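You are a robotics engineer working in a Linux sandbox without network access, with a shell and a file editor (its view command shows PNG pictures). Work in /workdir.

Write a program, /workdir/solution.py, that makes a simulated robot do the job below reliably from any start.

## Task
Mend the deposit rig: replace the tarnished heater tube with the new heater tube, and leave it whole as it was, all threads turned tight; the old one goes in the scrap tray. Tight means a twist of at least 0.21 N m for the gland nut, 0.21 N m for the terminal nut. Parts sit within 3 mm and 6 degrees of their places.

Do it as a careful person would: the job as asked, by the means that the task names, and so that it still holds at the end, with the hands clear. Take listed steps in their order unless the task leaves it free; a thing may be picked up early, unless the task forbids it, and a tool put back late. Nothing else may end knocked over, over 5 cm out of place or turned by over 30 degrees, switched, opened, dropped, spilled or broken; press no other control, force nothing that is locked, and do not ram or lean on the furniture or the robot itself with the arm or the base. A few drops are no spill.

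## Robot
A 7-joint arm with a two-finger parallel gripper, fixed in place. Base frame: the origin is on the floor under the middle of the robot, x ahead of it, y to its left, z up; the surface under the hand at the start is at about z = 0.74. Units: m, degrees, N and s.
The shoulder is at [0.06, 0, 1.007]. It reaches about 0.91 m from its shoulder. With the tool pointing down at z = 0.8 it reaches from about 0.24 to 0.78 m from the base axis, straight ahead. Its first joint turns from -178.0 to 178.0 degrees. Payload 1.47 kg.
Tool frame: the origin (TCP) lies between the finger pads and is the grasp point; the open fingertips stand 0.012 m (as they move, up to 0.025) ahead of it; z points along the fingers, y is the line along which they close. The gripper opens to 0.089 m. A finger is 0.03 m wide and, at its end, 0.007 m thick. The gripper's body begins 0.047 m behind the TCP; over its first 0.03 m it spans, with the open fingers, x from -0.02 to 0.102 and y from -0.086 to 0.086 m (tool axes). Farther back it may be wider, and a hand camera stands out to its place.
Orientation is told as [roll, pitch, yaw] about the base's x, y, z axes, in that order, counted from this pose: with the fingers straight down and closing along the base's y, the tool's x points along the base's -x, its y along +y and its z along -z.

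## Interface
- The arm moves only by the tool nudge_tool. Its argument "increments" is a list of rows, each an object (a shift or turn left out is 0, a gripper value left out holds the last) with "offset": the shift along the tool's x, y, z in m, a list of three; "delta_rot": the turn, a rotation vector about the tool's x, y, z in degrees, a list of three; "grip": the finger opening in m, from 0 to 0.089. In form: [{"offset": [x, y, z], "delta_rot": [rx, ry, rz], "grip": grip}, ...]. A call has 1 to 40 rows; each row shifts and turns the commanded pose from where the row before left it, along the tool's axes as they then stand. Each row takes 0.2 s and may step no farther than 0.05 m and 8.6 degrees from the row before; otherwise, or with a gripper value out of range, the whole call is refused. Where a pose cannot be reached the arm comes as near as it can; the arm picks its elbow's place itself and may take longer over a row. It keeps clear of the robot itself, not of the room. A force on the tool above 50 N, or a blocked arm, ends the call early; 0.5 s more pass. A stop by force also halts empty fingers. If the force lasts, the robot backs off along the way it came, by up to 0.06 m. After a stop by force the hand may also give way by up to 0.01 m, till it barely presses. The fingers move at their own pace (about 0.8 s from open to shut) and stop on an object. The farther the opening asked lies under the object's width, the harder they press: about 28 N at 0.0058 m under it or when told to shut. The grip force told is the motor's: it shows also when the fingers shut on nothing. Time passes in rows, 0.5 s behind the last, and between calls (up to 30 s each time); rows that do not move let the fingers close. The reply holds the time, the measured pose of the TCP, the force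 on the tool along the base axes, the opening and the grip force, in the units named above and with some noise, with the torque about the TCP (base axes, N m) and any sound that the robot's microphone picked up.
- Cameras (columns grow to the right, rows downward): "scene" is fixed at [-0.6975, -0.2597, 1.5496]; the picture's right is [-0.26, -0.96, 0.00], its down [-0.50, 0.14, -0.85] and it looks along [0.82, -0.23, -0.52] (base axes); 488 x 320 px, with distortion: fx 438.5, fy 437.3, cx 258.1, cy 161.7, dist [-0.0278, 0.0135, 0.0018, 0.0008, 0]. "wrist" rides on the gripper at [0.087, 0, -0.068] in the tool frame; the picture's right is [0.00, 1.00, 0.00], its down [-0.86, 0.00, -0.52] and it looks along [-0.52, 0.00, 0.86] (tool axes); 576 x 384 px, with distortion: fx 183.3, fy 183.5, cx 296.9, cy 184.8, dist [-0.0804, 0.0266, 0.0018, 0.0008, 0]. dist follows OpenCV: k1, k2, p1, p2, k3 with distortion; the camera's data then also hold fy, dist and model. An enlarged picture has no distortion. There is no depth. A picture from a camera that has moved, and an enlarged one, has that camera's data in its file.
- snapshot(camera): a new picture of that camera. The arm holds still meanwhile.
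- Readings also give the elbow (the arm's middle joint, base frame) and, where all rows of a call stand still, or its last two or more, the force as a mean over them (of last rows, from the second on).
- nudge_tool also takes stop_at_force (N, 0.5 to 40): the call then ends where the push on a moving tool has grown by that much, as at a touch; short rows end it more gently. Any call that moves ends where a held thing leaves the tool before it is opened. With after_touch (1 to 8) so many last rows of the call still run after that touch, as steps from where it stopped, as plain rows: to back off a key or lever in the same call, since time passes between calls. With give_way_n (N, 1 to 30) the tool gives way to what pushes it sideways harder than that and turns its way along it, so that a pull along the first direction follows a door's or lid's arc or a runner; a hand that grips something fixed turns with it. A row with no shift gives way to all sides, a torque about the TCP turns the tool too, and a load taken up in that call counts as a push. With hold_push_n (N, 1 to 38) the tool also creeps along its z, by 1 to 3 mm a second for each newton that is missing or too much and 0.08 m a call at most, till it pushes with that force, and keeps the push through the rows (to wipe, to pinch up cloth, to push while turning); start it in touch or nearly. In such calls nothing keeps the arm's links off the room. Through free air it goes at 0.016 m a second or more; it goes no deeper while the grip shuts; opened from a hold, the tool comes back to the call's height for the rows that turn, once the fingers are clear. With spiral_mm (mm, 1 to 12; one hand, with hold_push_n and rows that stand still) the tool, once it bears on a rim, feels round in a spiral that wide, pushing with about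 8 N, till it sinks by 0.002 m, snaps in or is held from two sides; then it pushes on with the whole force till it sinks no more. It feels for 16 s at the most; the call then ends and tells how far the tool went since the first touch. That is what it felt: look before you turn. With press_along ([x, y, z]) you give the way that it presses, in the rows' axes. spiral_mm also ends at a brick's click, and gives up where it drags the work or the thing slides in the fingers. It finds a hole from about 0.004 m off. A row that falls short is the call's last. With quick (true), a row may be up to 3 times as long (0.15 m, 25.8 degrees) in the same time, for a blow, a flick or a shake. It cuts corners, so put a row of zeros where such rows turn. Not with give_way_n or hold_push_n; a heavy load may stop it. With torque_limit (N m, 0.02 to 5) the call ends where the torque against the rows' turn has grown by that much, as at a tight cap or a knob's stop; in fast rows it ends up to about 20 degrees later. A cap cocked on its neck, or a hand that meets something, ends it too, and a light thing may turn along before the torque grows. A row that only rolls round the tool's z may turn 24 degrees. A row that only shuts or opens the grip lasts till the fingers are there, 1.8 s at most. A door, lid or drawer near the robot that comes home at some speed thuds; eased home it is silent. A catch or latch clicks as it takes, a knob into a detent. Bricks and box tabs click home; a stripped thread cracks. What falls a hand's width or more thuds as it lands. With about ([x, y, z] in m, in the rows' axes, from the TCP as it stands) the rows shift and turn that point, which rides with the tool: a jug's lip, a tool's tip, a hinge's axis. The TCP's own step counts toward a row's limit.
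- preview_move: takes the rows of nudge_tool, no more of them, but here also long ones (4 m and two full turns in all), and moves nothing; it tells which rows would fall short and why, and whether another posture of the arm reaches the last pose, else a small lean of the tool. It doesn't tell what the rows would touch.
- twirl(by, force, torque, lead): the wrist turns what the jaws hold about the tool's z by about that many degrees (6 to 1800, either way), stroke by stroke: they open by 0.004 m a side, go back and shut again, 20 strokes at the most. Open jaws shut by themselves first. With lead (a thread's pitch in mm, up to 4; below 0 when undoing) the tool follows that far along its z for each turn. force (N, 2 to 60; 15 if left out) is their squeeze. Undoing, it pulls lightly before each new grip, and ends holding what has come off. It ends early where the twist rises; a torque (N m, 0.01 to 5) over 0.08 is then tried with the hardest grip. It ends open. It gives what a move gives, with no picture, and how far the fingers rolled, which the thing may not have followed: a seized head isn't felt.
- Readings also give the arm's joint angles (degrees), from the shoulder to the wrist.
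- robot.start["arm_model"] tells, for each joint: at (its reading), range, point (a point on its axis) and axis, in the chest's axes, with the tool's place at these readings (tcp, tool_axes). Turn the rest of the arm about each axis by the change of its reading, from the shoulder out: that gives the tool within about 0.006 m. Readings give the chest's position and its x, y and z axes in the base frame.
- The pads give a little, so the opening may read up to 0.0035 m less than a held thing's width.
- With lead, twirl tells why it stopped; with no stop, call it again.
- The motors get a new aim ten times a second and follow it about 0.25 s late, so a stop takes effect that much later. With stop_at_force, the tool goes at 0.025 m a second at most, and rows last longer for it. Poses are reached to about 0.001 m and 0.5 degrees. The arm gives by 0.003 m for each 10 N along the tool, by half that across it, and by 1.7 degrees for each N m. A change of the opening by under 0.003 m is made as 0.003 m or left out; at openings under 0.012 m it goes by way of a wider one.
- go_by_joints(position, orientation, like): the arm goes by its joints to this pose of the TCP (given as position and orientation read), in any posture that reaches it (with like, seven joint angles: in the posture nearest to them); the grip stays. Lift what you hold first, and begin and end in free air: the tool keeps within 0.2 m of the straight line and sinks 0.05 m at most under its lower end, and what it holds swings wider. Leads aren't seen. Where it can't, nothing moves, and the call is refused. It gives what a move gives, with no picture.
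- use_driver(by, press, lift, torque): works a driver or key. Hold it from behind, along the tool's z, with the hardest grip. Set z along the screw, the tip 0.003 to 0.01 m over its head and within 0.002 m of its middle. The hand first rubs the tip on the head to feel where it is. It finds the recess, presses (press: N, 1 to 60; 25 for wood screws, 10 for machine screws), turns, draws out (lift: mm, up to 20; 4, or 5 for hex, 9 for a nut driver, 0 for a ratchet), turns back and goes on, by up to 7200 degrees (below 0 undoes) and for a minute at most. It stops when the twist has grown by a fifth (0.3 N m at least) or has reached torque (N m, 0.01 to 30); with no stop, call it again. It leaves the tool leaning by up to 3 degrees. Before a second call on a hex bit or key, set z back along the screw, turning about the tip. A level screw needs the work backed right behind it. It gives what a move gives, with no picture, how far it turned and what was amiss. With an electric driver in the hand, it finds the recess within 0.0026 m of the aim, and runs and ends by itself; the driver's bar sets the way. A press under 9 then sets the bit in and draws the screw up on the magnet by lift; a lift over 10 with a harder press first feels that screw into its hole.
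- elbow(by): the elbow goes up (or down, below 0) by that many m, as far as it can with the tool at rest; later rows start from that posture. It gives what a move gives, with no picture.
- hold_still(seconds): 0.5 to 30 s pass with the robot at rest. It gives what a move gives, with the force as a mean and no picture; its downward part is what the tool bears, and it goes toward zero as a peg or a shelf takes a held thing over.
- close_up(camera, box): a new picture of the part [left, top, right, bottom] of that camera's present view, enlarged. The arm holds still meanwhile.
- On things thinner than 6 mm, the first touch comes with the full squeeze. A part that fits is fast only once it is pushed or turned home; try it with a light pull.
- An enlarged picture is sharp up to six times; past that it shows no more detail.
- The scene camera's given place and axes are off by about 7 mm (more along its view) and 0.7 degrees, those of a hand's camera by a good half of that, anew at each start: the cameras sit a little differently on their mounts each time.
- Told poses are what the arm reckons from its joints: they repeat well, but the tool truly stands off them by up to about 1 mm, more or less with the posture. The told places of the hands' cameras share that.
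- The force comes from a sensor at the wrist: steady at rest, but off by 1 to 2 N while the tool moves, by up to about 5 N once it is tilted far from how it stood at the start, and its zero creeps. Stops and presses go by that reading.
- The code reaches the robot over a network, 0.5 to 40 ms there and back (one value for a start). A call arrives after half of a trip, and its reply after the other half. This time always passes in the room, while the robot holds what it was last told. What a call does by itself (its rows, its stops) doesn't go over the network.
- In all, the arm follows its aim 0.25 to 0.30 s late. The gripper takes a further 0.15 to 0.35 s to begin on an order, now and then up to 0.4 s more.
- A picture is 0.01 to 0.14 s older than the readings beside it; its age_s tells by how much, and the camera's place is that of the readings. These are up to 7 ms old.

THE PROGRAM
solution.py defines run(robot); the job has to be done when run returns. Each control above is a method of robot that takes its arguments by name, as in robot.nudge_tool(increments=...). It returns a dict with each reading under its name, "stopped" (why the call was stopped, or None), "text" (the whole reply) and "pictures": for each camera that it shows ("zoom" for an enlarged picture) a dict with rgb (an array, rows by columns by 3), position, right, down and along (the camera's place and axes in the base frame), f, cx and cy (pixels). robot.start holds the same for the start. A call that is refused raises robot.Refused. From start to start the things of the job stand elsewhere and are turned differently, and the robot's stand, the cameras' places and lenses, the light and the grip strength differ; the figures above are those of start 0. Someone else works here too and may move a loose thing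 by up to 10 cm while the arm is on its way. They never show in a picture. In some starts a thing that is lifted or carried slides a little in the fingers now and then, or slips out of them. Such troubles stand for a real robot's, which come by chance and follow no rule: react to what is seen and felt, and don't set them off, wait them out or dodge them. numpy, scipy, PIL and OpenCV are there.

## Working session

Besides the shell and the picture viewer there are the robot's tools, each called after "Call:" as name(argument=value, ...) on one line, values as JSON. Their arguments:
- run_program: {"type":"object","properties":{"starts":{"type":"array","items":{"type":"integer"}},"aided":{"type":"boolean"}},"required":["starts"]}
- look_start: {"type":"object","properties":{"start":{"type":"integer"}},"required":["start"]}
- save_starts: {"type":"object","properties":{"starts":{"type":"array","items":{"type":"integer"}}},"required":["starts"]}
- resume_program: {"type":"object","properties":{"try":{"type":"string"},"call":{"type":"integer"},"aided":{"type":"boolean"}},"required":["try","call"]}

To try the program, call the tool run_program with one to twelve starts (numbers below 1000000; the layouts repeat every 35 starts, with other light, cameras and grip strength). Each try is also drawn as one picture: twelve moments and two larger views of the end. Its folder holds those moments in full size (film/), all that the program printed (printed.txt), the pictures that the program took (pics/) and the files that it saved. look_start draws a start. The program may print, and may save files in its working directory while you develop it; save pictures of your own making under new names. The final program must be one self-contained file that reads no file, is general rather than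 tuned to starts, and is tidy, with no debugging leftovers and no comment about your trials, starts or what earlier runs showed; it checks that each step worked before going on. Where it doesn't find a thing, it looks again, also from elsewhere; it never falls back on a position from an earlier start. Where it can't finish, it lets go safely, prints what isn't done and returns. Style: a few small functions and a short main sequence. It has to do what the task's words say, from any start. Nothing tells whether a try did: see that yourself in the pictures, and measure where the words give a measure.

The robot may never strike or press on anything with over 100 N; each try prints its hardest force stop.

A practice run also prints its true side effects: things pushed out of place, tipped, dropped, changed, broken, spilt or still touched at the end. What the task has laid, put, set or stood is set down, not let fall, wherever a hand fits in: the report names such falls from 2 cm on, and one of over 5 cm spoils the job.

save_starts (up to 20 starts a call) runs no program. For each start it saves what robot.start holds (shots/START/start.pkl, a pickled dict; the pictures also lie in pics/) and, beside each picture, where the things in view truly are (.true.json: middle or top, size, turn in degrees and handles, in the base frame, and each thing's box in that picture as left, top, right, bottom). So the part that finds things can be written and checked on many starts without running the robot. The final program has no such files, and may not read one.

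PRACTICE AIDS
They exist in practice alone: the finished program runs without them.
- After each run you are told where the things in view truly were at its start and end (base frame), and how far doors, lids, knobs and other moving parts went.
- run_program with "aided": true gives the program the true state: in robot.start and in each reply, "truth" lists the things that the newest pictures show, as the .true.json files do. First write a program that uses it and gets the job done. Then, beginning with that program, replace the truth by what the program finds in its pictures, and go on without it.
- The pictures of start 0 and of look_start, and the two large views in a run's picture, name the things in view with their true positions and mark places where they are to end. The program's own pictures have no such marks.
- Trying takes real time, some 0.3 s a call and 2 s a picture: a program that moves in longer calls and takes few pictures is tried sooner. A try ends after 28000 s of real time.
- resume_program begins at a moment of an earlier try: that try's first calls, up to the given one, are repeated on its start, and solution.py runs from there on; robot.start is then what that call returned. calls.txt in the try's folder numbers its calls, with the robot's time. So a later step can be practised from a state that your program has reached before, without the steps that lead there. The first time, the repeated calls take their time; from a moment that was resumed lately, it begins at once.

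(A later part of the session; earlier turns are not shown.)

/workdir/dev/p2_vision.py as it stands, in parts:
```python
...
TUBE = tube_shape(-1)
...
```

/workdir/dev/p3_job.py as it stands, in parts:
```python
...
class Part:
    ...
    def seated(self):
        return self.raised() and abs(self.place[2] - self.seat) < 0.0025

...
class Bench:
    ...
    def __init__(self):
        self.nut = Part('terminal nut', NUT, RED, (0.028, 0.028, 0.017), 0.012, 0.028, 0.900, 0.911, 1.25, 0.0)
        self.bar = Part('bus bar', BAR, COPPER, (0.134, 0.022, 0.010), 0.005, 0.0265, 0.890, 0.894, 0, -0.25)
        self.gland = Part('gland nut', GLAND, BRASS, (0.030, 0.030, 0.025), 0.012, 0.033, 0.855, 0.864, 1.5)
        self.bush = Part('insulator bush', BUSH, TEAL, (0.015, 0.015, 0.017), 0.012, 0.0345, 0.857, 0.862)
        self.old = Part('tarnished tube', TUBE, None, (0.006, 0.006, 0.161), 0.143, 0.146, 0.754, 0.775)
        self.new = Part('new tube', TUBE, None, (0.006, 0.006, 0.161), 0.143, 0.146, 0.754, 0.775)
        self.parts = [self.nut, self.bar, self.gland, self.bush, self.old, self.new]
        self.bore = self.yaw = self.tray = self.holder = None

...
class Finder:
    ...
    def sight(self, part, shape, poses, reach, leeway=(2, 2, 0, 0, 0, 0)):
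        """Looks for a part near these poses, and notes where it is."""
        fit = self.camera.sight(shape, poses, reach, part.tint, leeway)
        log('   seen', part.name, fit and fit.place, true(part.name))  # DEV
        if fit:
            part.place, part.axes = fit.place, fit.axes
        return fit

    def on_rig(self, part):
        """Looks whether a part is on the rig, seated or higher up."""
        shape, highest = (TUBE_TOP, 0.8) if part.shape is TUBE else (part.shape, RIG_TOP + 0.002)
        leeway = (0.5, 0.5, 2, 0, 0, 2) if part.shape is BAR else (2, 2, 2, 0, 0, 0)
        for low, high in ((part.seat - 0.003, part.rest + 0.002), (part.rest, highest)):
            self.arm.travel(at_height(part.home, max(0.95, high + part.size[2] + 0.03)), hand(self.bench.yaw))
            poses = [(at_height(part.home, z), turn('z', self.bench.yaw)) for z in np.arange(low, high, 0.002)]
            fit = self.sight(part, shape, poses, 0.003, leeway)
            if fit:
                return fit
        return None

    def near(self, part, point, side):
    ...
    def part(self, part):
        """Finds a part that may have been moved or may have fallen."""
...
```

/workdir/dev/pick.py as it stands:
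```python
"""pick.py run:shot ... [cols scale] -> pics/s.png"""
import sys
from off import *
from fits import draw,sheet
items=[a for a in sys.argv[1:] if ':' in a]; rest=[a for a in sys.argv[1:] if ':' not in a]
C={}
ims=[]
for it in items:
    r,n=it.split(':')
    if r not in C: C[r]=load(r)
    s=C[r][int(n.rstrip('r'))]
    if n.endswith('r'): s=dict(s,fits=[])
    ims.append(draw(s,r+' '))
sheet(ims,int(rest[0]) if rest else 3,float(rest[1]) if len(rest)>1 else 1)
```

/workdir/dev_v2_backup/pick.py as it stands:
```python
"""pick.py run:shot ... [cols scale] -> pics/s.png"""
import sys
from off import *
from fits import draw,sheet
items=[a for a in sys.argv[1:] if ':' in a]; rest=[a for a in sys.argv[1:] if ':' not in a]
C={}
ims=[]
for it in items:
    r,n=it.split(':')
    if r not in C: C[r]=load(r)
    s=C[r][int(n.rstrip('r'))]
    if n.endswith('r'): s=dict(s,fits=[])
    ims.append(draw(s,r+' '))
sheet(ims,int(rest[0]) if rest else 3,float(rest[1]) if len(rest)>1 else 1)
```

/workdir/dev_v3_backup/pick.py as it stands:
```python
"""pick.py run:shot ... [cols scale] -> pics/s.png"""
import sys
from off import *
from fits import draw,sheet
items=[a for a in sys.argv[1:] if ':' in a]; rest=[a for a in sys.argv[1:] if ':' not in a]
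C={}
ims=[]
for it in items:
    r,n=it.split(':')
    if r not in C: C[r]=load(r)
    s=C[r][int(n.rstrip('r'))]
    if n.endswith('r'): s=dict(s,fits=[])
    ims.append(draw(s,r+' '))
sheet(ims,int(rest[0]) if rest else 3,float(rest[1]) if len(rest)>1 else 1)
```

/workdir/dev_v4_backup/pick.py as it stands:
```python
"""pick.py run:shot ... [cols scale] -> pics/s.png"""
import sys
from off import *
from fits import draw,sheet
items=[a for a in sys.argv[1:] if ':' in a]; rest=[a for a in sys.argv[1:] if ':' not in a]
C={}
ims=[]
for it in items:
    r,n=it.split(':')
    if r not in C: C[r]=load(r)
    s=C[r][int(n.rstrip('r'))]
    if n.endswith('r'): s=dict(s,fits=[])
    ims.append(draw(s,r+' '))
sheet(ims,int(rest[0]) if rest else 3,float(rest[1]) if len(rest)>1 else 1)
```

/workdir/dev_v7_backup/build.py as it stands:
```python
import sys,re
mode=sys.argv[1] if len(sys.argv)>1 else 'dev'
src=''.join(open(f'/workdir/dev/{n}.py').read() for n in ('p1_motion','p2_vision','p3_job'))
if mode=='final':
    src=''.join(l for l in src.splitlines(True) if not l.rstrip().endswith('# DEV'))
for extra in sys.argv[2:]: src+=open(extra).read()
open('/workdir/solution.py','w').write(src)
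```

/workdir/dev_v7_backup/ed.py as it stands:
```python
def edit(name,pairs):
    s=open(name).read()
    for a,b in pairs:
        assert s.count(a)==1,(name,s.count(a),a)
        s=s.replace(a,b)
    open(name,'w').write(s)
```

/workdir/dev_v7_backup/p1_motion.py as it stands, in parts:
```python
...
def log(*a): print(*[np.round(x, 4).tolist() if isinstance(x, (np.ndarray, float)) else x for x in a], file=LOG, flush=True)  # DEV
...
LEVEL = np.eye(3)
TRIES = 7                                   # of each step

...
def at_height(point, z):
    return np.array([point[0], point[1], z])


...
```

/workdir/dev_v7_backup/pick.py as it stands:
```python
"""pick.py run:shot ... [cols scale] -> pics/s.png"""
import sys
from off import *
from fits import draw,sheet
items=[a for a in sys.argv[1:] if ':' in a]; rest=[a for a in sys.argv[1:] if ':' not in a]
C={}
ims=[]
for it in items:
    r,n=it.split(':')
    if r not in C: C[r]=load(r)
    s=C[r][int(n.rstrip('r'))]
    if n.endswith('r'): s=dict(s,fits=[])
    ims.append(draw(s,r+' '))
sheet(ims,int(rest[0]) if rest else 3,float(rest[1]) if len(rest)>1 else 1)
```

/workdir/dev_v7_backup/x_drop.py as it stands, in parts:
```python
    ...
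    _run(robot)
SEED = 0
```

```bash
cd /workdir; awk '/^===== 7/,/^===== 8/' runs/032_start110/log.txt | cut -c1-230 | sed -E "s/q \[[^]]*\]//"| head -32; cd dev; python pick.py 032_start110:26 032_start110:27r 032_start110:28r 032_start110:29 032_start112:25 032_start87:41 3 1
```

```text
===== 7 put back the insulator bush call 175 t 629.6
   .  t 630.4 [0.3811, 0.48, 0.9851] [-0.1, 0.0, -134.7] F [0.3, -0.1, 0.5] T [0.0, 0.04, -0.01] w 0.0179 0.0   
   .  t 632.3 [0.4023, 0.261, 0.9847] [-0.1, 0.1, -134.6] F [0.0, -0.1, 0.2] T [0.01, 0.0, -0.01] w 0.0179 0.1   
   .  t 633.1 [0.4026, 0.261, 0.9847] [-0.1, -0.1, -134.7] F [0.1, 0.1, 0.2] T [-0.02, 0.01, 0.0] w 0.0179 0.1   
   .  t 634.1 [0.4026, 0.261, 0.9847] [-0.1, -0.1, -134.7] F [0.2, 0.2, 0.3] T [-0.03, 0.04, 0.0] w 0.0179 0.1   
      sight 26 0.7499 0.9216 [0.4038, 0.2607, 0.7398] z [-0.003, 0.0059, 1.0] yaw 0.2715
   seen insulator bush [0.4038, 0.2607, 0.7398] [[0.403, 0.261, 0.748], [0.74, 0.757], 45.0, 0]
      plan 0 0 uv [-0.14, -0.17] side 0 lean 0 top 1 ready
   .  t 638.9 [0.4026, 0.261, 0.9847] [-0.1, -0.1, -134.7] F [0.1, 0.1, 0.4] T [-0.02, 0.02, 0.0] w 0.0308 0.1   
   .  t 640.6 [0.4029, 0.2609, 0.8098] [0.0, 0.0, -135.2] F [-0.1, -0.1, 0.3] T [0.03, -0.03, -0.01] w 0.0308 0.1   
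   .  t 642.8 [0.4033, 0.2604, 0.7693] [-0.1, 0.2, -135.2] F [0.2, 0.2, 0.2] T [-0.03, 0.02, 0.0] w 0.0308 0.1   
   .  t 644.1 [0.4033, 0.2604, 0.7694] [-0.1, 0.2, -135.2] F [0.2, 0.3, 0.3] T [-0.04, 0.02, 0.0] w 0.0147 28.4   
   .  t 645.5 [0.4032, 0.2604, 0.79] [-0.1, 0.2, -135.2] F [0.1, 0.0, 0.3] T [0.0, 0.0, -0.01] w 0.0147 27.9   
   .  t 648.6 [0.4026, 0.2605, 0.9628] [-0.1, 0.2, -135.2] F [0.1, 0.2, -0.3] T [-0.01, 0.0, 0.0] w 0.0129 25.4   
   .  t 652.5 [0.3828, 0.4808, 0.9628] [-0.1, 0.2, -135.2] F [0.3, 0.1, 0.4] T [-0.01, 0.05, -0.01] w 0.0129 25.4   
   .  t 653.3 [0.3828, 0.4807, 0.9631] [-0.1, 0.2, -134.7] F [0.2, 0.1, 0.5] T [-0.01, 0.02, 0.0] w 0.0129 25.6   
   .  t 654.3 [0.3828, 0.4807, 0.963] [-0.1, 0.2, -134.7] F [0.1, 0.0, 0.4] T [0.0, 0.02, 0.0] w 0.0129 25.5   
      hold 27 insulator bush 0.2413 was [0.3981, 0.0, 29.5829] is [-18.2385, 0.1089, 25.0701] z [0.2385, -0.0005, -0.9711] [0.3701, 0.4677, 0.9379] [[0.382, 0.481, 0.979], [0.971, 0.988], 60.0, 1]
TROUBLE the insulator bush is not seen in the fingers
   .  t 657.6 [0.3828, 0.4807, 0.963] [-0.1, 0.2, -134.7] F [0.2, 0.1, 0.4] T [-0.01, 0.03, 0.0] w 0.0129 25.5   
   .  t 658.6 [0.3828, 0.4807, 0.963] [-0.1, 0.2, -134.7] F [0.1, 0.1, 0.4] T [-0.01, 0.02, 0.0] w 0.0129 25.9   
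      plan 11 11 uv [-0.2, -0.065] side 0 lean 0 top 1 
   .  t 662.6 [0.286, 0.292, 0.9632] [0.2, 0.0, -134.7] F [-0.3, -0.1, 0.3] T [0.01, -0.04, 0.0] w 0.0129 25.3   
   .  t 665.5 [0.2863, 0.2913, 0.8039] [0.2, 0.0, -134.8] F [-0.2, 0.2, 0.3] T [-0.03, -0.03, 0.0] w 0.0129 25.2   
   .  t 669.2 [0.2873, 0.2916, 0.7638] [0.1, 0.0, -134.8] F [0.4, 0.2, 0.6] T [-0.04, 0.02, 0.0] w 0.0129 25.4  STOP stopped in row 16: the force on the tool changed by as much as was asked 
      lowered insulator bush [0.2876, 0.2918, 0.7342]
   .  t 670.4 [0.2864, 0.2924, 0.7647] [0.1, 0.0, -134.8] F [-0.1, -0.3, 3.7] T [-0.03, 0.06, -0.01] w 0.0248 0.1   
   .  t 671.5 [0.2868, 0.2909, 0.8037] [0.1, 0.0, -134.8] F [-0.1, 0.0, 0.1] T [-0.01, -0.02, -0.01] w 0.0248 0.0   
   .  t 672.7 [0.2867, 0.291, 0.8038] [0.1, 0.0, -134.8] F [-0.1, 0.0, 0.0] T [0.01, -0.03, -0.01] w 0.0407 0.0   
   .  t 674.5 [0.2864, 0.2919, 0.9848] [0.1, 0.1, -134.8] F [0.5, -0.2, 0.5] T [0.04, 0.09, -0.01] w 0.0407 0.1   
   .  t 675.2 [0.2866, 0.292, 0.9848] [0.1, 0.0, -134.8] F [0.1, -0.1, 0.3] T [0.01, 0.01, -0.01] w 0.0407 0.0   
   .  t 676.2 [0.2866, 0.292, 0.9848] [0.1, 0.0, -134.8] F [0.1, 0.0, 0.2] T [0.01, 0.01, -0.01] w 0.0407 0.2   
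```

View /workdir/pics/s.png

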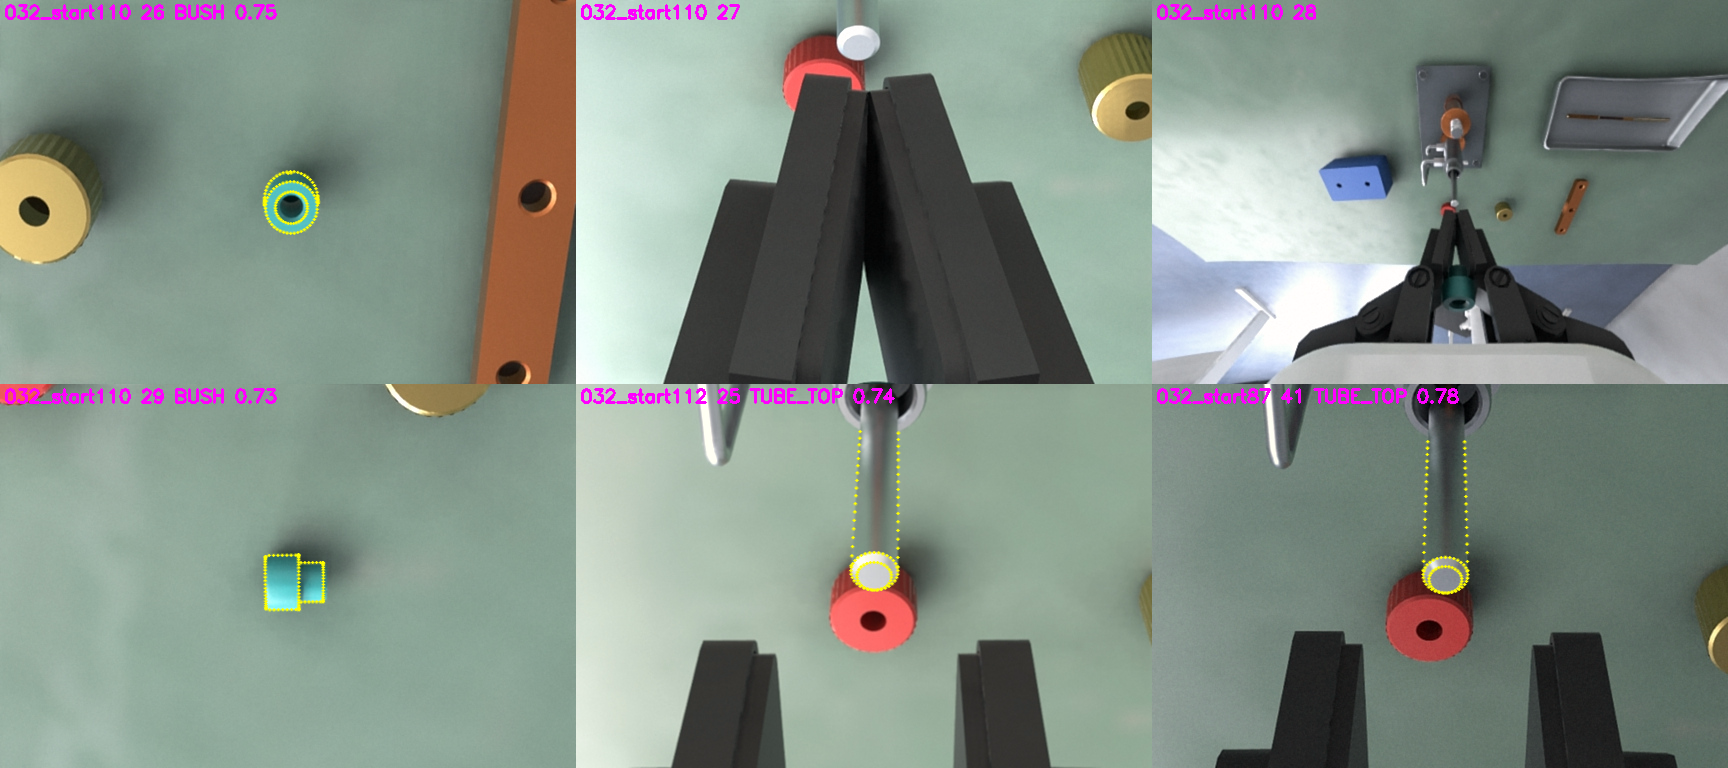

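```bash
cd /workdir; cat > dev/t16.py <<'E'
import re,glob,collections,numpy as np,ast
for run in ('029','030','032'):
    D=collections.defaultdict(list)
    for f in glob.glob(f'/workdir/runs/{run}_start*/log.txt'):
        for l in open(f):
            m=re.match(r'   seen (\D+?) (\[[^]]*\]) (\[.*\])',l)
            if m:
                p=ast.literal_eval(m[2]); t=ast.literal_eval(m[3])
                if t[0][2]>.826 and abs(p[0]-t[0][0])<.08: D[m[1]].append((p[2]-t[1][0])*1000)
    for k,v in D.items(): print(run,k,len(v),np.percentile(v,[0,10,50,90,100]).round(1))
E
python dev/t16.py; awk '/^===== 6/,/^===== 7/' runs/032_start89/log.txt | cut -c1-200 | sed -E "s/q \[[^]]*\]//; s/T \[[^]]*\] //" | grep -vE 'sight|streaks' | head -60
```

```text
029 terminal nut 24 [-0.3 -0.1  0.   0.2  0.9]
029 bus bar 24 [0.3 0.5 0.7 0.9 1.9]
029 gland nut 24 [-1.1 -0.7 -0.5 -0.1  0.6]
029 insulator bush 24 [-0.7 -0.3  0.3  1.3  1.5]
029 tarnished tube 12 [1.7 1.7 2.  2.5 3. ]
029 new tube 12 [0.4 0.5 1.  1.4 1.8]
030 terminal nut 19 [-0.2 -0.1  0.   0.3  0.5]
030 bus bar 28 [-131.2 -131.2    0.8    1.1    1.2]
030 gland nut 27 [-98.1  -0.8  -0.5  -0.2   0.2]
030 insulator bush 22 [-1.684e+02 -5.000e-01  1.000e-01  6.000e-01  9.000e-01]
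030 tarnished tube 21 [-11.2 -10.7   1.5   1.8   2.4]
030 new tube 9 [0.  0.6 1.1 1.3 1.4]
032 terminal nut 36 [-0.4 -0.2  0.1  0.7  1. ]
032 bus bar 24 [0.4 0.5 0.8 1.2 1.3]
032 gland nut 40 [-0.8 -0.6 -0.4 -0.2  0.2]
032 insulator bush 25 [-1.  -0.5 -0.2  1.1  1.8]
032 tarnished tube 12 [0.8 1.5 2.2 2.7 2.8]
032 new tube 17 [-3.2 -0.5  1.8  2.7  2.9]
===== 6 fit the new tube call 148 t 583.8
   .  t 584.8 [0.5541, -0.4254, 1.0401] [0.1, 0.1, 90.0] F [0.1, 0.4, -0.8] w 0.018 0.1   
   .  t 587.7 [0.5787, -0.1395, 1.0402] [-0.1, 0.0, -179.8] F [0.1, 0.3, -0.2] w 0.018 0.0   
   .  t 588.5 [0.5789, -0.1398, 1.0404] [-0.2, 0.0, -180.0] F [0.1, 0.0, -0.3] w 0.018 0.0   
   .  t 589.5 [0.5789, -0.1398, 1.0404] [-0.2, 0.0, -180.0] F [0.2, -0.1, -0.4] w 0.018 0.1   
   .  t 591.4 [0.6472, -0.1369, 0.986] [0.1, -0.3, 167.0] F [0.0, 0.1, -0.3] w 0.018 0.0   
   .  t 592.4 [0.6473, -0.1368, 0.9859] [0.1, -0.3, 167.0] F [0.1, 0.1, -0.5] w 0.018 0.0   
holder [0.6483, -0.1364, 0.77] [[0.647, -0.137, 0.762], [0.74, 0.784], -77.0, 0]
   .  t 596.8 [0.6473, -0.1368, 0.986] [0.1, -0.3, 167.0] F [0.1, 0.3, -0.4] w 0.018 0.0   
   seen new tube [0.6528, -0.1609, 0.744] [[0.652, -0.16, 0.824], [0.744, 0.905], -77.0, 0]
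   .  t 598.9 [0.6473, -0.1368, 0.9857] [0.1, -0.3, 167.0] F [0.0, 0.4, -0.5] w 0.022 0.1   
   .  t 599.8 [0.652, -0.161, 0.9852] [0.1, -0.1, 164.8] F [0.2, 0.2, -0.4] w 0.022 0.1   
   .  t 600.8 [0.6525, -0.161, 0.93] [0.2, -0.1, 164.8] F [0.2, 0.3, -0.4] w 0.022 0.1   
   .  t 603.1 [0.6524, -0.1606, 0.8894] [0.1, -0.1, 164.8] F [0.3, 0.0, -0.2] w 0.022 0.0   
   .  t 604.6 [0.6522, -0.1605, 0.8901] [0.1, -0.1, 164.8] F [0.2, 0.3, -0.2] w 0.006 26.8   
   .  t 607.3 [0.6525, -0.1607, 0.943] [0.1, -0.1, 164.8] F [0.2, 0.0, -0.3] w 0.006 26.7   
   .  t 609.8 [0.6524, -0.1607, 1.0797] [0.2, -0.1, 164.8] F [0.1, 0.3, -0.2] w 0.006 26.5   
   .  t 611.9 [0.5827, -0.2492, 1.079] [-0.1, 0.0, 176.2] F [0.2, 0.2, -0.3] w 0.0 22.6  STOP stopped in row 9: the held thing left the tool heard
   .  t 611.9 [0.5827, -0.2492, 1.079] [-0.1, 0.0, 176.2] F [0.2, 0.2, -0.3] w 0.0 22.6  STOP stopped in row 9: the held thing left the tool heard
TROUBLE a move was stopped: stopped in row 9: the held thing left the tool
   .  t 613.0 [0.5826, -0.2494, 1.0792] [0.0, 0.0, 176.1] F [0.3, 0.2, -0.1] w 0.0 22.2   
   .  t 614.0 [0.5826, -0.2494, 1.0791] [0.0, 0.0, 176.1] F [0.1, 0.3, -0.3] w 0.0 22.5   
   .  t 615.1 [0.5826, -0.2493, 1.0792] [0.0, 0.0, 176.1] F [0.2, 0.2, -0.3] w 0.016 0.0   
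   .  t 615.9 [0.5826, -0.2493, 1.0791] [0.0, 0.0, 176.1] F [0.0, 0.2, -0.2] w 0.016 0.1   
   .  t 617.4 [0.5796, -0.1397, 1.0403] [0.1, 0.0, -179.8] F [0.2, 0.3, -0.3] w 0.016 0.0   
   .  t 618.1 [0.5796, -0.1398, 1.0403] [0.0, 0.0, -179.8] F [0.2, 0.1, -0.4] w 0.016 0.0   
   .  t 619.1 [0.5796, -0.1398, 1.0402] [0.0, 0.0, -179.8] F [0.1, -0.1, -0.3] w 0.016 0.0   
   .  t 620.3 [0.6486, -0.1372, 0.9851] [0.0, -0.3, 166.7] F [0.2, 0.2, -0.1] w 0.016 0.0   
   .  t 621.3 [0.6486, -0.1371, 0.9842] [-0.1, -0.3, 166.8] F [0.2, 0.1, -0.4] w 0.016 0.1   
holder [0.6482, -0.1371, 0.77] [[0.647, -0.137, 0.762], [0.74, 0.784], -77.0, 0]
   .  t 625.6 [0.6486, -0.1371, 0.9843] [-0.1, -0.3, 166.8] F [0.0, -0.1, -0.5] w 0.016 0.0   
   seen new tube None [[0.635, -0.198, 0.743], [0.739, 0.747], 110.0, 90]
   .  t 628.2 [0.5826, -0.2487, 0.9842] [-0.2, -0.2, 90.0] F [0.1, 0.2, -0.4] w 0.016 0.1   
   .  t 629.0 [0.583, -0.2495, 0.9845] [-0.1, -0.1, 90.1] F [0.3, 0.2, -0.2] w 0.016 0.0   
   .  t 630.0 [0.583, -0.2495, 0.9846] [-0.2, -0.1, 90.1] F [0.3, 0.2, -0.6] w 0.016 0.0   
   seen new tube [0.5194, -0.2697, 0.7506] [[0.635, -0.198, 0.743], [0.739, 0.747], 110.0, 90]
   .  t 633.9 [0.583, -0.2495, 0.9846] [-0.2, -0.1, 90.1] F [0.3, 0.2, -0.5] w 0.016 0.0   
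   seen new tube [0.5353, -0.2402, 0.7431] [[0.635, -0.198, 0.743], [0.739, 0.747], 110.0, 90]
   .  t 640.4 [0.5605, -0.28, 0.9846] [0.0, 0.1, -179.9] F [0.1, 0.3, -0.5] w 0.016 0.0   
   .  t 641.1 [0.5597, -0.2806, 0.9675] [-0.1, 0.0, 179.9] F [0.1, 0.1, -0.4] w 0.016 0.1   
   .  t 642.1 [0.5598, -0.2805, 0.9676] [0.0, 0.0, 179.9] F [0.1, 0.1, -0.5] w 0.016 0.1   
   seen new tube None [[0.635, -0.198, 0.743], [0.739, 0.747], 110.0, 90]
   .  t 643.0 [0.5589, -0.2798, 0.9908] [0.0, 0.0, 179.9] F [-0.1, 0.2, -0.5] w 0.016 0.1   
   .  t 644.0 [0.559, -0.28, 0.9906] [0.0, 0.0, 179.9] F [0.2, 0.2, -0.6] w 0.016 0.0   
   seen new tube None [[0.635, -0.198, 0.743], [0.739, 0.747], 110.0, 90]
   .  t 647.0 [0.583, -0.2495, 1.0004] [-0.1, 0.0, 90.0] F [0.0, 0.3, -0.8] w 0.016 0.2   
   .  t 647.8 [0.583, -0.2494, 1.0001] [-0.1, 0.0, 90.2] F [0.0, 0.1, -0.6] w 0.016 0.1   
   .  t 648.8 [0.583, -0.2494, 1.0002] [-0.1, 0.0, 90.2] F [0.1, 0.2, -0.7] w 0.016 0.0   
   hints 33 [[0.5834, -0.3315, 0.743], [0.6294, -0.2015, 0.743], [0.6394, 0.0245, 0.743], [0.5194, -0.2835, 0.743]] [[0.635, -0.198, 0.743], [0.739, 0.747], 110.0, 90]
   .  t 650.8 [0.5838, -0.3311, 0.9855] [-0.1, -0.1, 90.2] F [0.3, 0.3, -0.5] w 0.016 0.2   
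   .  t 651.5 [0.5833, -0.3314, 0.985] [-0.1, 0.0, 90.2] F [0.0, 0.4, -0.7] w 0.016 0.0   
   .  t 652.5 [0.5833, -0.3314, 0.985] [-0.1, 0.0, 90.2] F [0.0, 0.0, -0.6] w 0.016 0.2   
   seen new tube [0.5098, -0.3316, 0.7429] [[0.635, -0.198, 0.743], [0.739, 0.747], 110.0, 90]
   .  t 657.5 [0.629, -0.2022, 0.9855] [-0.1, 0.1, 89.9] F [-0.2, 0.2, -0.4] w 0.016 0.1   
   .  t 658.2 [0.6293, -0.2014, 0.9854] [-0.1, -0.1, 90.0] F [-0.3, 0.2, -0.3] w 0.016 0.1   
   .  t 659.2 [0.6293, -0.2014, 0.9854] [-0.1, -0.1, 90.0] F [0.0, 0.1, -0.3] w 0.016 0.0   
   seen new tube [0.5587, -0.2276, 0.7432] [[0.635, -0.198, 0.743], [0.739, 0.747], 110.0, 90]
      plan 1330 169 uv [0.099, 0.088] side 20 lean 8 top 0 
   .  t 663.6 [0.6293, -0.2015, 0.9854] [-0.1, 0.0, 90.0] F [0.0, 0.2, -0.3] w 0.022 0.1   
   .  t 667.1 [0.6588, -0.1911, 0.9856] [0.0, -7.9, -160.1] F [0.5, 0.1, -0.3] w 0.022 0.1   
```

```bash
cd /workdir/dev; python - <<'E'
from ed import edit
edit('p3_job.py',[
("abs(self.place[2] - self.seat) < 0.0025","abs(self.place[2] - self.seat) < (0.005 if self.shape is TUBE else 0.003)"),
("0.900, 0.911, 1.25, 0.0)","0.900, 0.911, 1.25, 0.05)"),
("0.012, 0.0345, 0.857, 0.862)","0.012, 0.035, 0.857, 0.862)"),
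("""            fit = self.sight(part, shape, poses, 0.003, leeway)
            if fit:
                return fit
""","""            fit = self.sight(part, shape, poses, 0.003, leeway)
            if fit:
                part.place = at_height(fit.place, max(fit.place[2], part.seat))
                return fit._replace(place=part.place)
"""),
])
edit('p1_motion.py',[("TRIES = 7                                   # of each step","TRIES = 10                                  # of each step")])
E
sed -i 's/^SEED = 0/SEED = 1/' x_drop.py; python build.py dev x_drop.py; cd ..; python -c "import solution"; rm -f log.txt
```

```text
(no output)
```

Call:
run_program(starts=[113,114,115,116,117,118,119,120,121,122,123,124], aided=true)

```text
start 113: the program ran to its end; ended at 1561 s after 562 calls; force stops 1, the hardest at 50 N; side effects: none; picture: runs/033_start113/film.png
truly, at the start (base frame, m): new heater tube middle [0.356, 0.451, 0.824], turned -57.0 degrees; bus bar middle [0.527, 0.484, 0.895], turned 45.0 degrees; gland nut middle [0.488, 0.445, 0.867], turned 45.0 degrees; terminal nut middle [0.527, 0.484, 0.908], turned 45.0 degrees; tarnished heater tube middle [0.488, 0.446, 0.834], turned 45.0 degrees; tray top [0.693, 0.297, 0.744], turned -45.0 degrees
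truly, at the end (base frame, m): new heater tube middle [0.488, 0.445, 0.834], turned -73.0 degrees; bus bar middle [0.527, 0.484, 0.895], turned 45.0 degrees; gland nut middle [0.488, 0.445, 0.867], turned -57.0 degrees; terminal nut middle [0.527, 0.484, 0.908], turned 22.0 degrees; tarnished heater tube middle [0.694, 0.298, 0.747], turned 45.0 degrees; tray top [0.694, 0.298, 0.744], turned -45.0 degrees; scrap tray middle [0.694, 0.298, 0.751], turned -45.0 degrees; heater tube holder middle [0.343, 0.471, 0.762], turned -57.0 degrees; leaflet middle [0.768, 0.668, 0.873], turned -38.0 degrees
Mishap: forced drop.
Mishap: forced drop.
Mishap: a move was stopped: stopped in row 11: the held thing left the tool.
Mishap: forced drop.
Mishap: a move was stopped: stopped in row 1: the force on the tool passed its limit at 50 N (the readings are from after the stop).
Mishap: forced drop.
Mishap: the bus bar is not in the fingers.
Mishap: forced drop.
Mishap: the terminal nut was not found.
The rig is mended.

start 114: the program ran to its end; ended at 1314 s after 569 calls; force stops 0; side effects: none; picture: runs/033_start114/film.png
truly, at the start (base frame, m): new heater tube middle [0.676, 0.057, 0.824], turned -57.0 degrees; bus bar middle [0.565, -0.13, 0.895], turned 0.0 degrees; gland nut middle [0.51, -0.13, 0.867], turned 0.0 degrees; terminal nut middle [0.565, -0.13, 0.908], turned 0.0 degrees; tarnished heater tube middle [0.51, -0.13, 0.834], turned 0.0 degrees; tray top [0.55, -0.38, 0.744], turned -90.0 degrees
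truly, at the end (base frame, m): 
Mishap: forced drop.
Mishap: forced drop.
Mishap: forced drop.
Mishap: forced drop.
Mishap: forced drop.
Mishap: the insulator bush is not seated.
Mishap: a move was stopped: stopped in row 6: the arm was blocked.
Mishap: the insulator bush is not in the fingers.
Mishap: the insulator bush is not in the fingers.
Mishap: a pose is out of reach.
Mishap: a pose is out of reach.
Mishap: a pose is out of reach.
Mishap: the insulator bush is not in the fingers.
Mishap: the insulator bush is not in the fingers.
Not done: put back the insulator bush; put back the gland nut; put back the bus bar; put back the terminal nut; check that the tarnished tube is still in the tray

start 115: the program ran to its end; ended at 1615 s after 774 calls; force stops 0; side effects: none; picture: runs/033_start115/film.png
truly, at the start (base frame, m): new heater tube middle [0.524, -0.311, 0.824], turned -112.0 degrees; bus bar middle [0.52, -0.492, 0.895], turned -45.0 degrees; gland nut middle [0.481, -0.453, 0.867], turned -45.0 degrees; terminal nut middle [0.52, -0.492, 0.908], turned -45.0 degrees; tarnished heater tube middle [0.481, -0.453, 0.834], turned -45.0 degrees; tray top [0.332, -0.658, 0.744], turned -135.0 degrees
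truly, at the end (base frame, m): new heater tube middle [0.481, -0.453, 0.835], turned -135.0 degrees; insulator bush middle [0.481, -0.453, 0.865], turned -45.0 degrees; bus bar middle [0.212, -0.523, 0.745], turned -45.0 degrees; terminal nut middle [0.411, -0.327, 0.748], turned 71.0 degrees; tarnished heater tube middle [0.331, -0.659, 0.747], turned -45.0 degrees; tray top [0.332, -0.658, 0.744], turned -135.0 degrees; leaflet middle [0.683, -0.675, 0.873], turned -146.0 degrees; heater tube holder middle [0.533, -0.288, 0.762], turned -112.0 degrees; scrap tray middle [0.332, -0.658, 0.751], turned -135.0 degrees
Mishap: forced drop.
Mishap: forced drop.
Mishap: the gland nut is not on its thread.
Mishap: the gland nut was not found.
Mishap: the gland nut was not found.
Mishap: the gland nut was not found.
Mishap: the gland nut was not found.
Mishap: the gland nut was not found.
Mishap: the gland nut was not found.
Mishap: the gland nut was not found.
Mishap: the gland nut was not found.
Not done: put back the gland nut; put back the bus bar; put back the terminal nut; check that the tarnished tube is still in the tray

start 116: the program ran to its end; ended at 1538 s after 579 calls; force stops 0; side effects: none; picture: runs/033_start116/film.png
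truly, at the start (base frame, m): new heater tube middle [0.617, -0.131, 0.824], turned -61.0 degrees; bus bar middle [0.615, -0.28, 0.895], turned 0.0 degrees; gland nut middle [0.56, -0.28, 0.867], turned 0.0 degrees; terminal nut middle [0.615, -0.28, 0.908], turned 0.0 degrees; tray top [0.6, -0.53, 0.744], turned -90.0 degrees; heater tube holder middle [0.606, -0.11, 0.762], turned -61.0 degrees
truly, at the end (base frame, m): new heater tube middle [0.56, -0.28, 0.835], turned 70.0 degrees; bus bar middle [0.615, -0.281, 0.895], turned 0.0 degrees; gland nut middle [0.56, -0.28, 0.867], turned 156.0 degrees; terminal nut middle [0.615, -0.28, 0.908], turned -75.0 degrees; tarnished heater tube middle [0.606, -0.532, 0.747], turned -180.0 degrees; tray top [0.6, -0.53, 0.744], turned -90.0 degrees; scrap tray middle [0.6, -0.53, 0.751], turned -90.0 degrees; leaflet middle [0.861, -0.408, 0.873], turned -82.0 degrees; heater tube holder middle [0.606, -0.11, 0.762], turned -61.0 degrees
Mishap: forced drop.
Mishap: forced drop.
Mishap: forced drop.
Mishap: forced drop.
Mishap: forced drop.
Mishap: forced drop.
Mishap: forced drop.
The rig is mended.

start 117: the program ran to its end; ended at 1387 s after 691 calls; force stops 0; side effects: ht bush on the floor; picture: runs/033_start117/film.png
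truly, at the start (base frame, m): new heater tube middle [0.465, 0.571, 0.824], turned -92.0 degrees; bus bar middle [0.565, 0.37, 0.895], turned 0.0 degrees; gland nut middle [0.51, 0.37, 0.867], turned 0.0 degrees; terminal nut middle [0.565, 0.37, 0.908], turned 0.0 degrees; tray top [0.55, 0.12, 0.744], turned -90.0 degrees
truly, at the end (base frame, m): new heater tube middle [0.51, 0.37, 0.835], turned -150.0 degrees; bus bar middle [0.369, 0.132, 0.745], turned 0.0 degrees; gland nut middle [0.369, 0.276, 0.753], turned 121.0 degrees; terminal nut middle [0.365, 0.409, 0.748], turned -14.0 degrees; tarnished heater tube middle [0.545, 0.118, 0.747], turned 180.0 degrees; tray top [0.552, 0.12, 0.744], turned -91.0 degrees; leaflet middle [0.825, 0.476, 0.873], turned -87.0 degrees; heater tube holder middle [0.465, 0.595, 0.762], turned -92.0 degrees; scrap tray middle [0.552, 0.12, 0.751], turned -91.0 degrees
Mishap: forced drop.
Mishap: forced drop.
Mishap: forced drop.
Mishap: forced drop.
Mishap: a move was stopped: stopped in row 9: the held thing left the tool.
Mishap: the insulator bush was not found.
Mishap: the insulator bush was not found.
Mishap: the insulator bush was not found.
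Mishap: the insulator bush was not found.
Mishap: the insulator bush was not found.
Mishap: the insulator bush was not found.
Mishap: the insulator bush was not found.
Mishap: the insulator bush was not found.
Not done: put back the insulator bush; put back the gland nut; put back the bus bar; put back the terminal nut; check that the tarnished tube is still in the tray

start 118: the program ran to its end; ended at 1865 s after 531 calls; force stops 0; side effects: none; picture: runs/033_start118/film.png
truly, at the start (base frame, m): new heater tube middle [0.315, 0.526, 0.824], turned -32.0 degrees; bus bar middle [0.491, 0.52, 0.895], turned 45.0 degrees; gland nut middle [0.453, 0.481, 0.867], turned 45.0 degrees; terminal nut middle [0.491, 0.52, 0.908], turned 45.0 degrees; tray top [0.658, 0.332, 0.744], turned -45.0 degrees; heater tube holder middle [0.294, 0.539, 0.762], turned -32.0 degrees
truly, at the end (base frame, m): new heater tube middle [0.452, 0.481, 0.835], turned -45.0 degrees; bus bar middle [0.491, 0.52, 0.895], turned 45.0 degrees; gland nut middle [0.453, 0.481, 0.867], turned -6.0 degrees; terminal nut middle [0.491, 0.52, 0.908], turned -54.0 degrees; tarnished heater tube middle [0.66, 0.334, 0.747], turned 45.0 degrees; tray top [0.659, 0.333, 0.744], turned -46.0 degrees; scrap tray middle [0.659, 0.333, 0.751], turned -46.0 degrees; leaflet middle [0.776, 0.647, 0.873], turned -41.0 degrees; heater tube holder middle [0.295, 0.539, 0.762], turned -32.0 degrees
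Mishap: forced drop.
Mishap: the gland nut has not come off its thread.
Mishap: the gland nut has not come off its thread.
Mishap: forced drop.
Mishap: forced drop.
Mishap: forced drop.
Mishap: forced drop.
The rig is mended.

start 119: the program ran to its end; ended at 1459 s after 481 calls; force stops 0; side effects: none; picture: runs/033_start119/film.png
truly, at the start (base frame, m): new heater tube middle [0.578, -0.431, 0.824], turned -131.0 degrees; bus bar middle [0.449, -0.492, 0.895], turned -45.0 degrees; gland nut middle [0.41, -0.453, 0.867], turned -45.0 degrees; terminal nut middle [0.449, -0.492, 0.908], turned -45.0 degrees; tarnished heater tube middle [0.41, -0.453, 0.834], turned -45.0 degrees; tray top [0.261, -0.658, 0.744], turned -135.0 degrees; scrap tray middle [0.261, -0.658, 0.751], turned -135.0 degrees
truly, at the end (base frame, m): new heater tube middle [0.41, -0.453, 0.834], turned -74.0 degrees; bus bar middle [0.449, -0.492, 0.895], turned -45.0 degrees; gland nut middle [0.41, -0.453, 0.867], turned -167.0 degrees; terminal nut middle [0.449, -0.492, 0.908], turned 2.0 degrees; tarnished heater tube middle [0.262, -0.662, 0.747], turned -45.0 degrees; tray top [0.263, -0.66, 0.744], turned -136.0 degrees; scrap tray middle [0.263, -0.66, 0.751], turned -136.0 degrees; heater tube holder middle [0.594, -0.413, 0.762], turned -131.0 degrees
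Mishap: forced drop.
Mishap: forced drop.
Mishap: the insulator bush is not in the fingers.
Mishap: the fingers met something at the bus bar.
Mishap: the fingers met something at the bus bar.
Mishap: the bus bar does not go on.
Mishap: a move was stopped: stopped in row 5: the held thing left the tool.
The rig is mended.

start 120: the program ran to its end; ended at 2257 s after 906 calls; force stops 2, the hardest at 56 N; side effects: none; picture: runs/033_start120/film.png
truly, at the start (base frame, m): new heater tube middle [0.75, 0.093, 0.824], turned -51.0 degrees; bus bar middle [0.615, 0.02, 0.895], turned 0.0 degrees; gland nut middle [0.56, 0.02, 0.867], turned 0.0 degrees; terminal nut middle [0.615, 0.02, 0.908], turned 0.0 degrees; tray top [0.6, -0.23, 0.744], turned -90.0 degrees
truly, at the end (base frame, m): new heater tube middle [0.56, 0.02, 0.835], turned -60.0 degrees; insulator bush middle [0.56, 0.02, 0.865], turned 166.0 degrees; bus bar middle [0.615, 0.021, 0.895], turned 63.0 degrees; gland nut middle [0.56, 0.02, 0.867], turned 4.0 degrees; terminal nut middle [0.38, -0.163, 0.748], turned 155.0 degrees; tarnished heater tube middle [0.603, -0.232, 0.747], turned -1.0 degrees; tray top [0.601, -0.23, 0.744], turned -90.0 degrees; scrap tray middle [0.601, -0.23, 0.751], turned -90.0 degrees; heater tube holder middle [0.735, 0.112, 0.762], turned -51.0 degrees
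Mishap: forced drop.
Mishap: forced drop.
Mishap: forced drop.
Mishap: forced drop.
Mishap: the bus bar is not seated.
Mishap: the fingers met something at the bus bar.
Mishap: a move was stopped: stopped in row 5: the force on the tool passed its limit at 52 N (the readings are from after the stop).
Mishap: the fingers met something at the bus bar.
Mishap: the fingers met something at the bus bar.
Mishap: the fingers met something at the bus bar.
Mishap: the bus bar is not in the fingers.
Mishap: the fingers met something at the bus bar.
Mishap: a move was stopped: stopped in row 5: the force on the tool passed its limit at 56 N (the readings are from after the stop).
Mishap: the fingers met something at the bus bar.
Not done: put back the bus bar; put back the terminal nut; check that the tarnished tube is still in the tray

start 121: the program ran to its end; ended at 2220 s after 1060 calls; force stops 0; side effects: none; picture: runs/033_start121/film.png
truly, at the start (base frame, m): new heater tube middle [0.572, -0.103, 0.824], turned -73.0 degrees; bus bar middle [0.565, -0.23, 0.895], turned 0.0 degrees; gland nut middle [0.51, -0.23, 0.867], turned 0.0 degrees; terminal nut middle [0.565, -0.23, 0.908], turned 0.0 degrees; tray top [0.55, -0.48, 0.744], turned -90.0 degrees
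truly, at the end (base frame, m): insulator bush middle [0.51, -0.23, 0.865], turned -4.0 degrees; bus bar middle [0.37, -0.469, 0.745], turned 0.0 degrees; gland nut middle [0.501, -0.232, 0.912], turned -124.0 degrees; terminal nut middle [0.37, -0.189, 0.748], turned 84.0 degrees; tarnished heater tube middle [0.552, -0.48, 0.747], turned 0.0 degrees; tray top [0.55, -0.48, 0.744], turned -90.0 degrees; scrap tray middle [0.55, -0.48, 0.751], turned -90.0 degrees; heater tube holder middle [0.565, -0.079, 0.762], turned -73.0 degrees
Mishap: forced drop.
Mishap: forced drop.
Mishap: the gland nut was not found.
Mishap: the gland nut was not found.
Mishap: the gland nut was not found.
Mishap: the gland nut was not found.
Mishap: the gland nut was not found.
Mishap: the gland nut was not found.
Mishap: the gland nut was not found.
Mishap: the gland nut was not found.
Mishap: the gland nut was not found.
Not done: put back the gland nut; put back the bus bar; put back the terminal nut; check that the tarnished tube is still in the tray

start 122: the program ran to its end; ended at 1174 s after 352 calls; force stops 0; side effects: none; picture: runs/033_start122/film.png
truly, at the start (base frame, m): new heater tube middle [0.574, -0.267, 0.824], turned -174.0 degrees; bus bar middle [0.449, -0.421, 0.895], turned -45.0 degrees; gland nut middle [0.41, -0.382, 0.867], turned -45.0 degrees; terminal nut middle [0.449, -0.421, 0.908], turned -45.0 degrees; tray top [0.262, -0.587, 0.744], turned -135.0 degrees
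truly, at the end (base frame, m): new heater tube middle [0.41, -0.382, 0.835], turned 169.0 degrees; bus bar middle [0.45, -0.421, 0.895], turned -45.0 degrees; gland nut middle [0.41, -0.382, 0.867], turned 60.0 degrees; terminal nut middle [0.449, -0.421, 0.908], turned 2.0 degrees; tarnished heater tube middle [0.261, -0.589, 0.747], turned -46.0 degrees; tray top [0.262, -0.588, 0.744], turned -135.0 degrees; scrap tray middle [0.262, -0.588, 0.751], turned -135.0 degrees; leaflet middle [0.583, -0.633, 0.873], turned -126.0 degrees; heater tube holder middle [0.597, -0.264, 0.762], turned -174.0 degrees
Mishap: forced drop.
The rig is mended.

start 123: the program ran to its end; ended at 1304 s after 411 calls; force stops 0; side effects: none; picture: runs/033_start123/film.png
truly, at the start (base frame, m): new heater tube middle [0.643, 0.232, 0.824], turned -94.0 degrees; bus bar middle [0.615, 0.02, 0.895], turned 0.0 degrees; gland nut middle [0.56, 0.02, 0.867], turned 0.0 degrees; terminal nut middle [0.615, 0.02, 0.908], turned 0.0 degrees; tray top [0.6, -0.23, 0.744], turned -90.0 degrees
truly, at the end (base frame, m): new heater tube middle [0.56, 0.021, 0.835], turned 42.0 degrees; bus bar middle [0.615, 0.02, 0.895], turned 0.0 degrees; gland nut middle [0.56, 0.02, 0.867], turned -60.0 degrees; terminal nut middle [0.615, 0.02, 0.908], turned 174.0 degrees; tarnished heater tube middle [0.608, -0.23, 0.747], turned 180.0 degrees; tray top [0.601, -0.23, 0.744], turned -90.0 degrees; scrap tray middle [0.601, -0.23, 0.751], turned -90.0 degrees
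Mishap: forced drop.
Mishap: forced drop.
Mishap: forced drop.
The rig is mended.

start 124: the program ran to its end; ended at 1282 s after 452 calls; force stops 2, the hardest at 50 N; side effects: ht used was dropped, not set down; picture: runs/033_start124/film.png
truly, at the start (base frame, m): new heater tube middle [0.652, -0.16, 0.824], turned -77.0 degrees; bus bar middle [0.615, -0.28, 0.895], turned 0.0 degrees; gland nut middle [0.56, -0.28, 0.867], turned 0.0 degrees; terminal nut middle [0.615, -0.28, 0.908], turned 0.0 degrees; tray top [0.6, -0.53, 0.744], turned -90.0 degrees
truly, at the end (base frame, m): insulator bush middle [0.463, -0.374, 0.748], turned -111.0 degrees; bus bar middle [0.561, -0.351, 0.751], turned 13.0 degrees; gland nut middle [0.42, -0.381, 0.753], turned 118.0 degrees; terminal nut middle [0.421, -0.238, 0.748], turned 93.0 degrees; tarnished heater tube middle [0.623, -0.247, 0.753], turned 135.0 degrees; tray top [0.6, -0.53, 0.744], turned -90.0 degrees; heater tube holder middle [0.647, -0.137, 0.762], turned -77.0 degrees; leaflet middle [0.864, -0.298, 0.873], turned -83.0 degrees; scrap tray middle [0.6, -0.53, 0.751], turned -90.0 degrees
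Mishap: forced drop.
Mishap: forced drop.
Mishap: forced drop.
Mishap: the fingers met something at the tarnished tube.
Mishap: the fingers met something at the tarnished tube.
Mishap: the fingers met something at the tarnished tube.
Mishap: the fingers met something at the tarnished tube.
Mishap: the fingers met something at the tarnished tube.
Mishap: the fingers met something at the tarnished tube.
Mishap: the fingers met something at the tarnished tube.
Mishap: a move was stopped: stopped in row 5: the force on the tool passed its limit at 50 N (the readings are from after the stop).
Mishap: a move was stopped: stopped in row 4: the force on the tool passed its limit at 50 N (the readings are from after the stop).
Not done: put the tarnished tube in the scrap tray; fit the new tube; put back the insulator bush; put back the gland nut; put back the bus bar; put back the terminal nut; check that the tarnished tube is still in the tray
```

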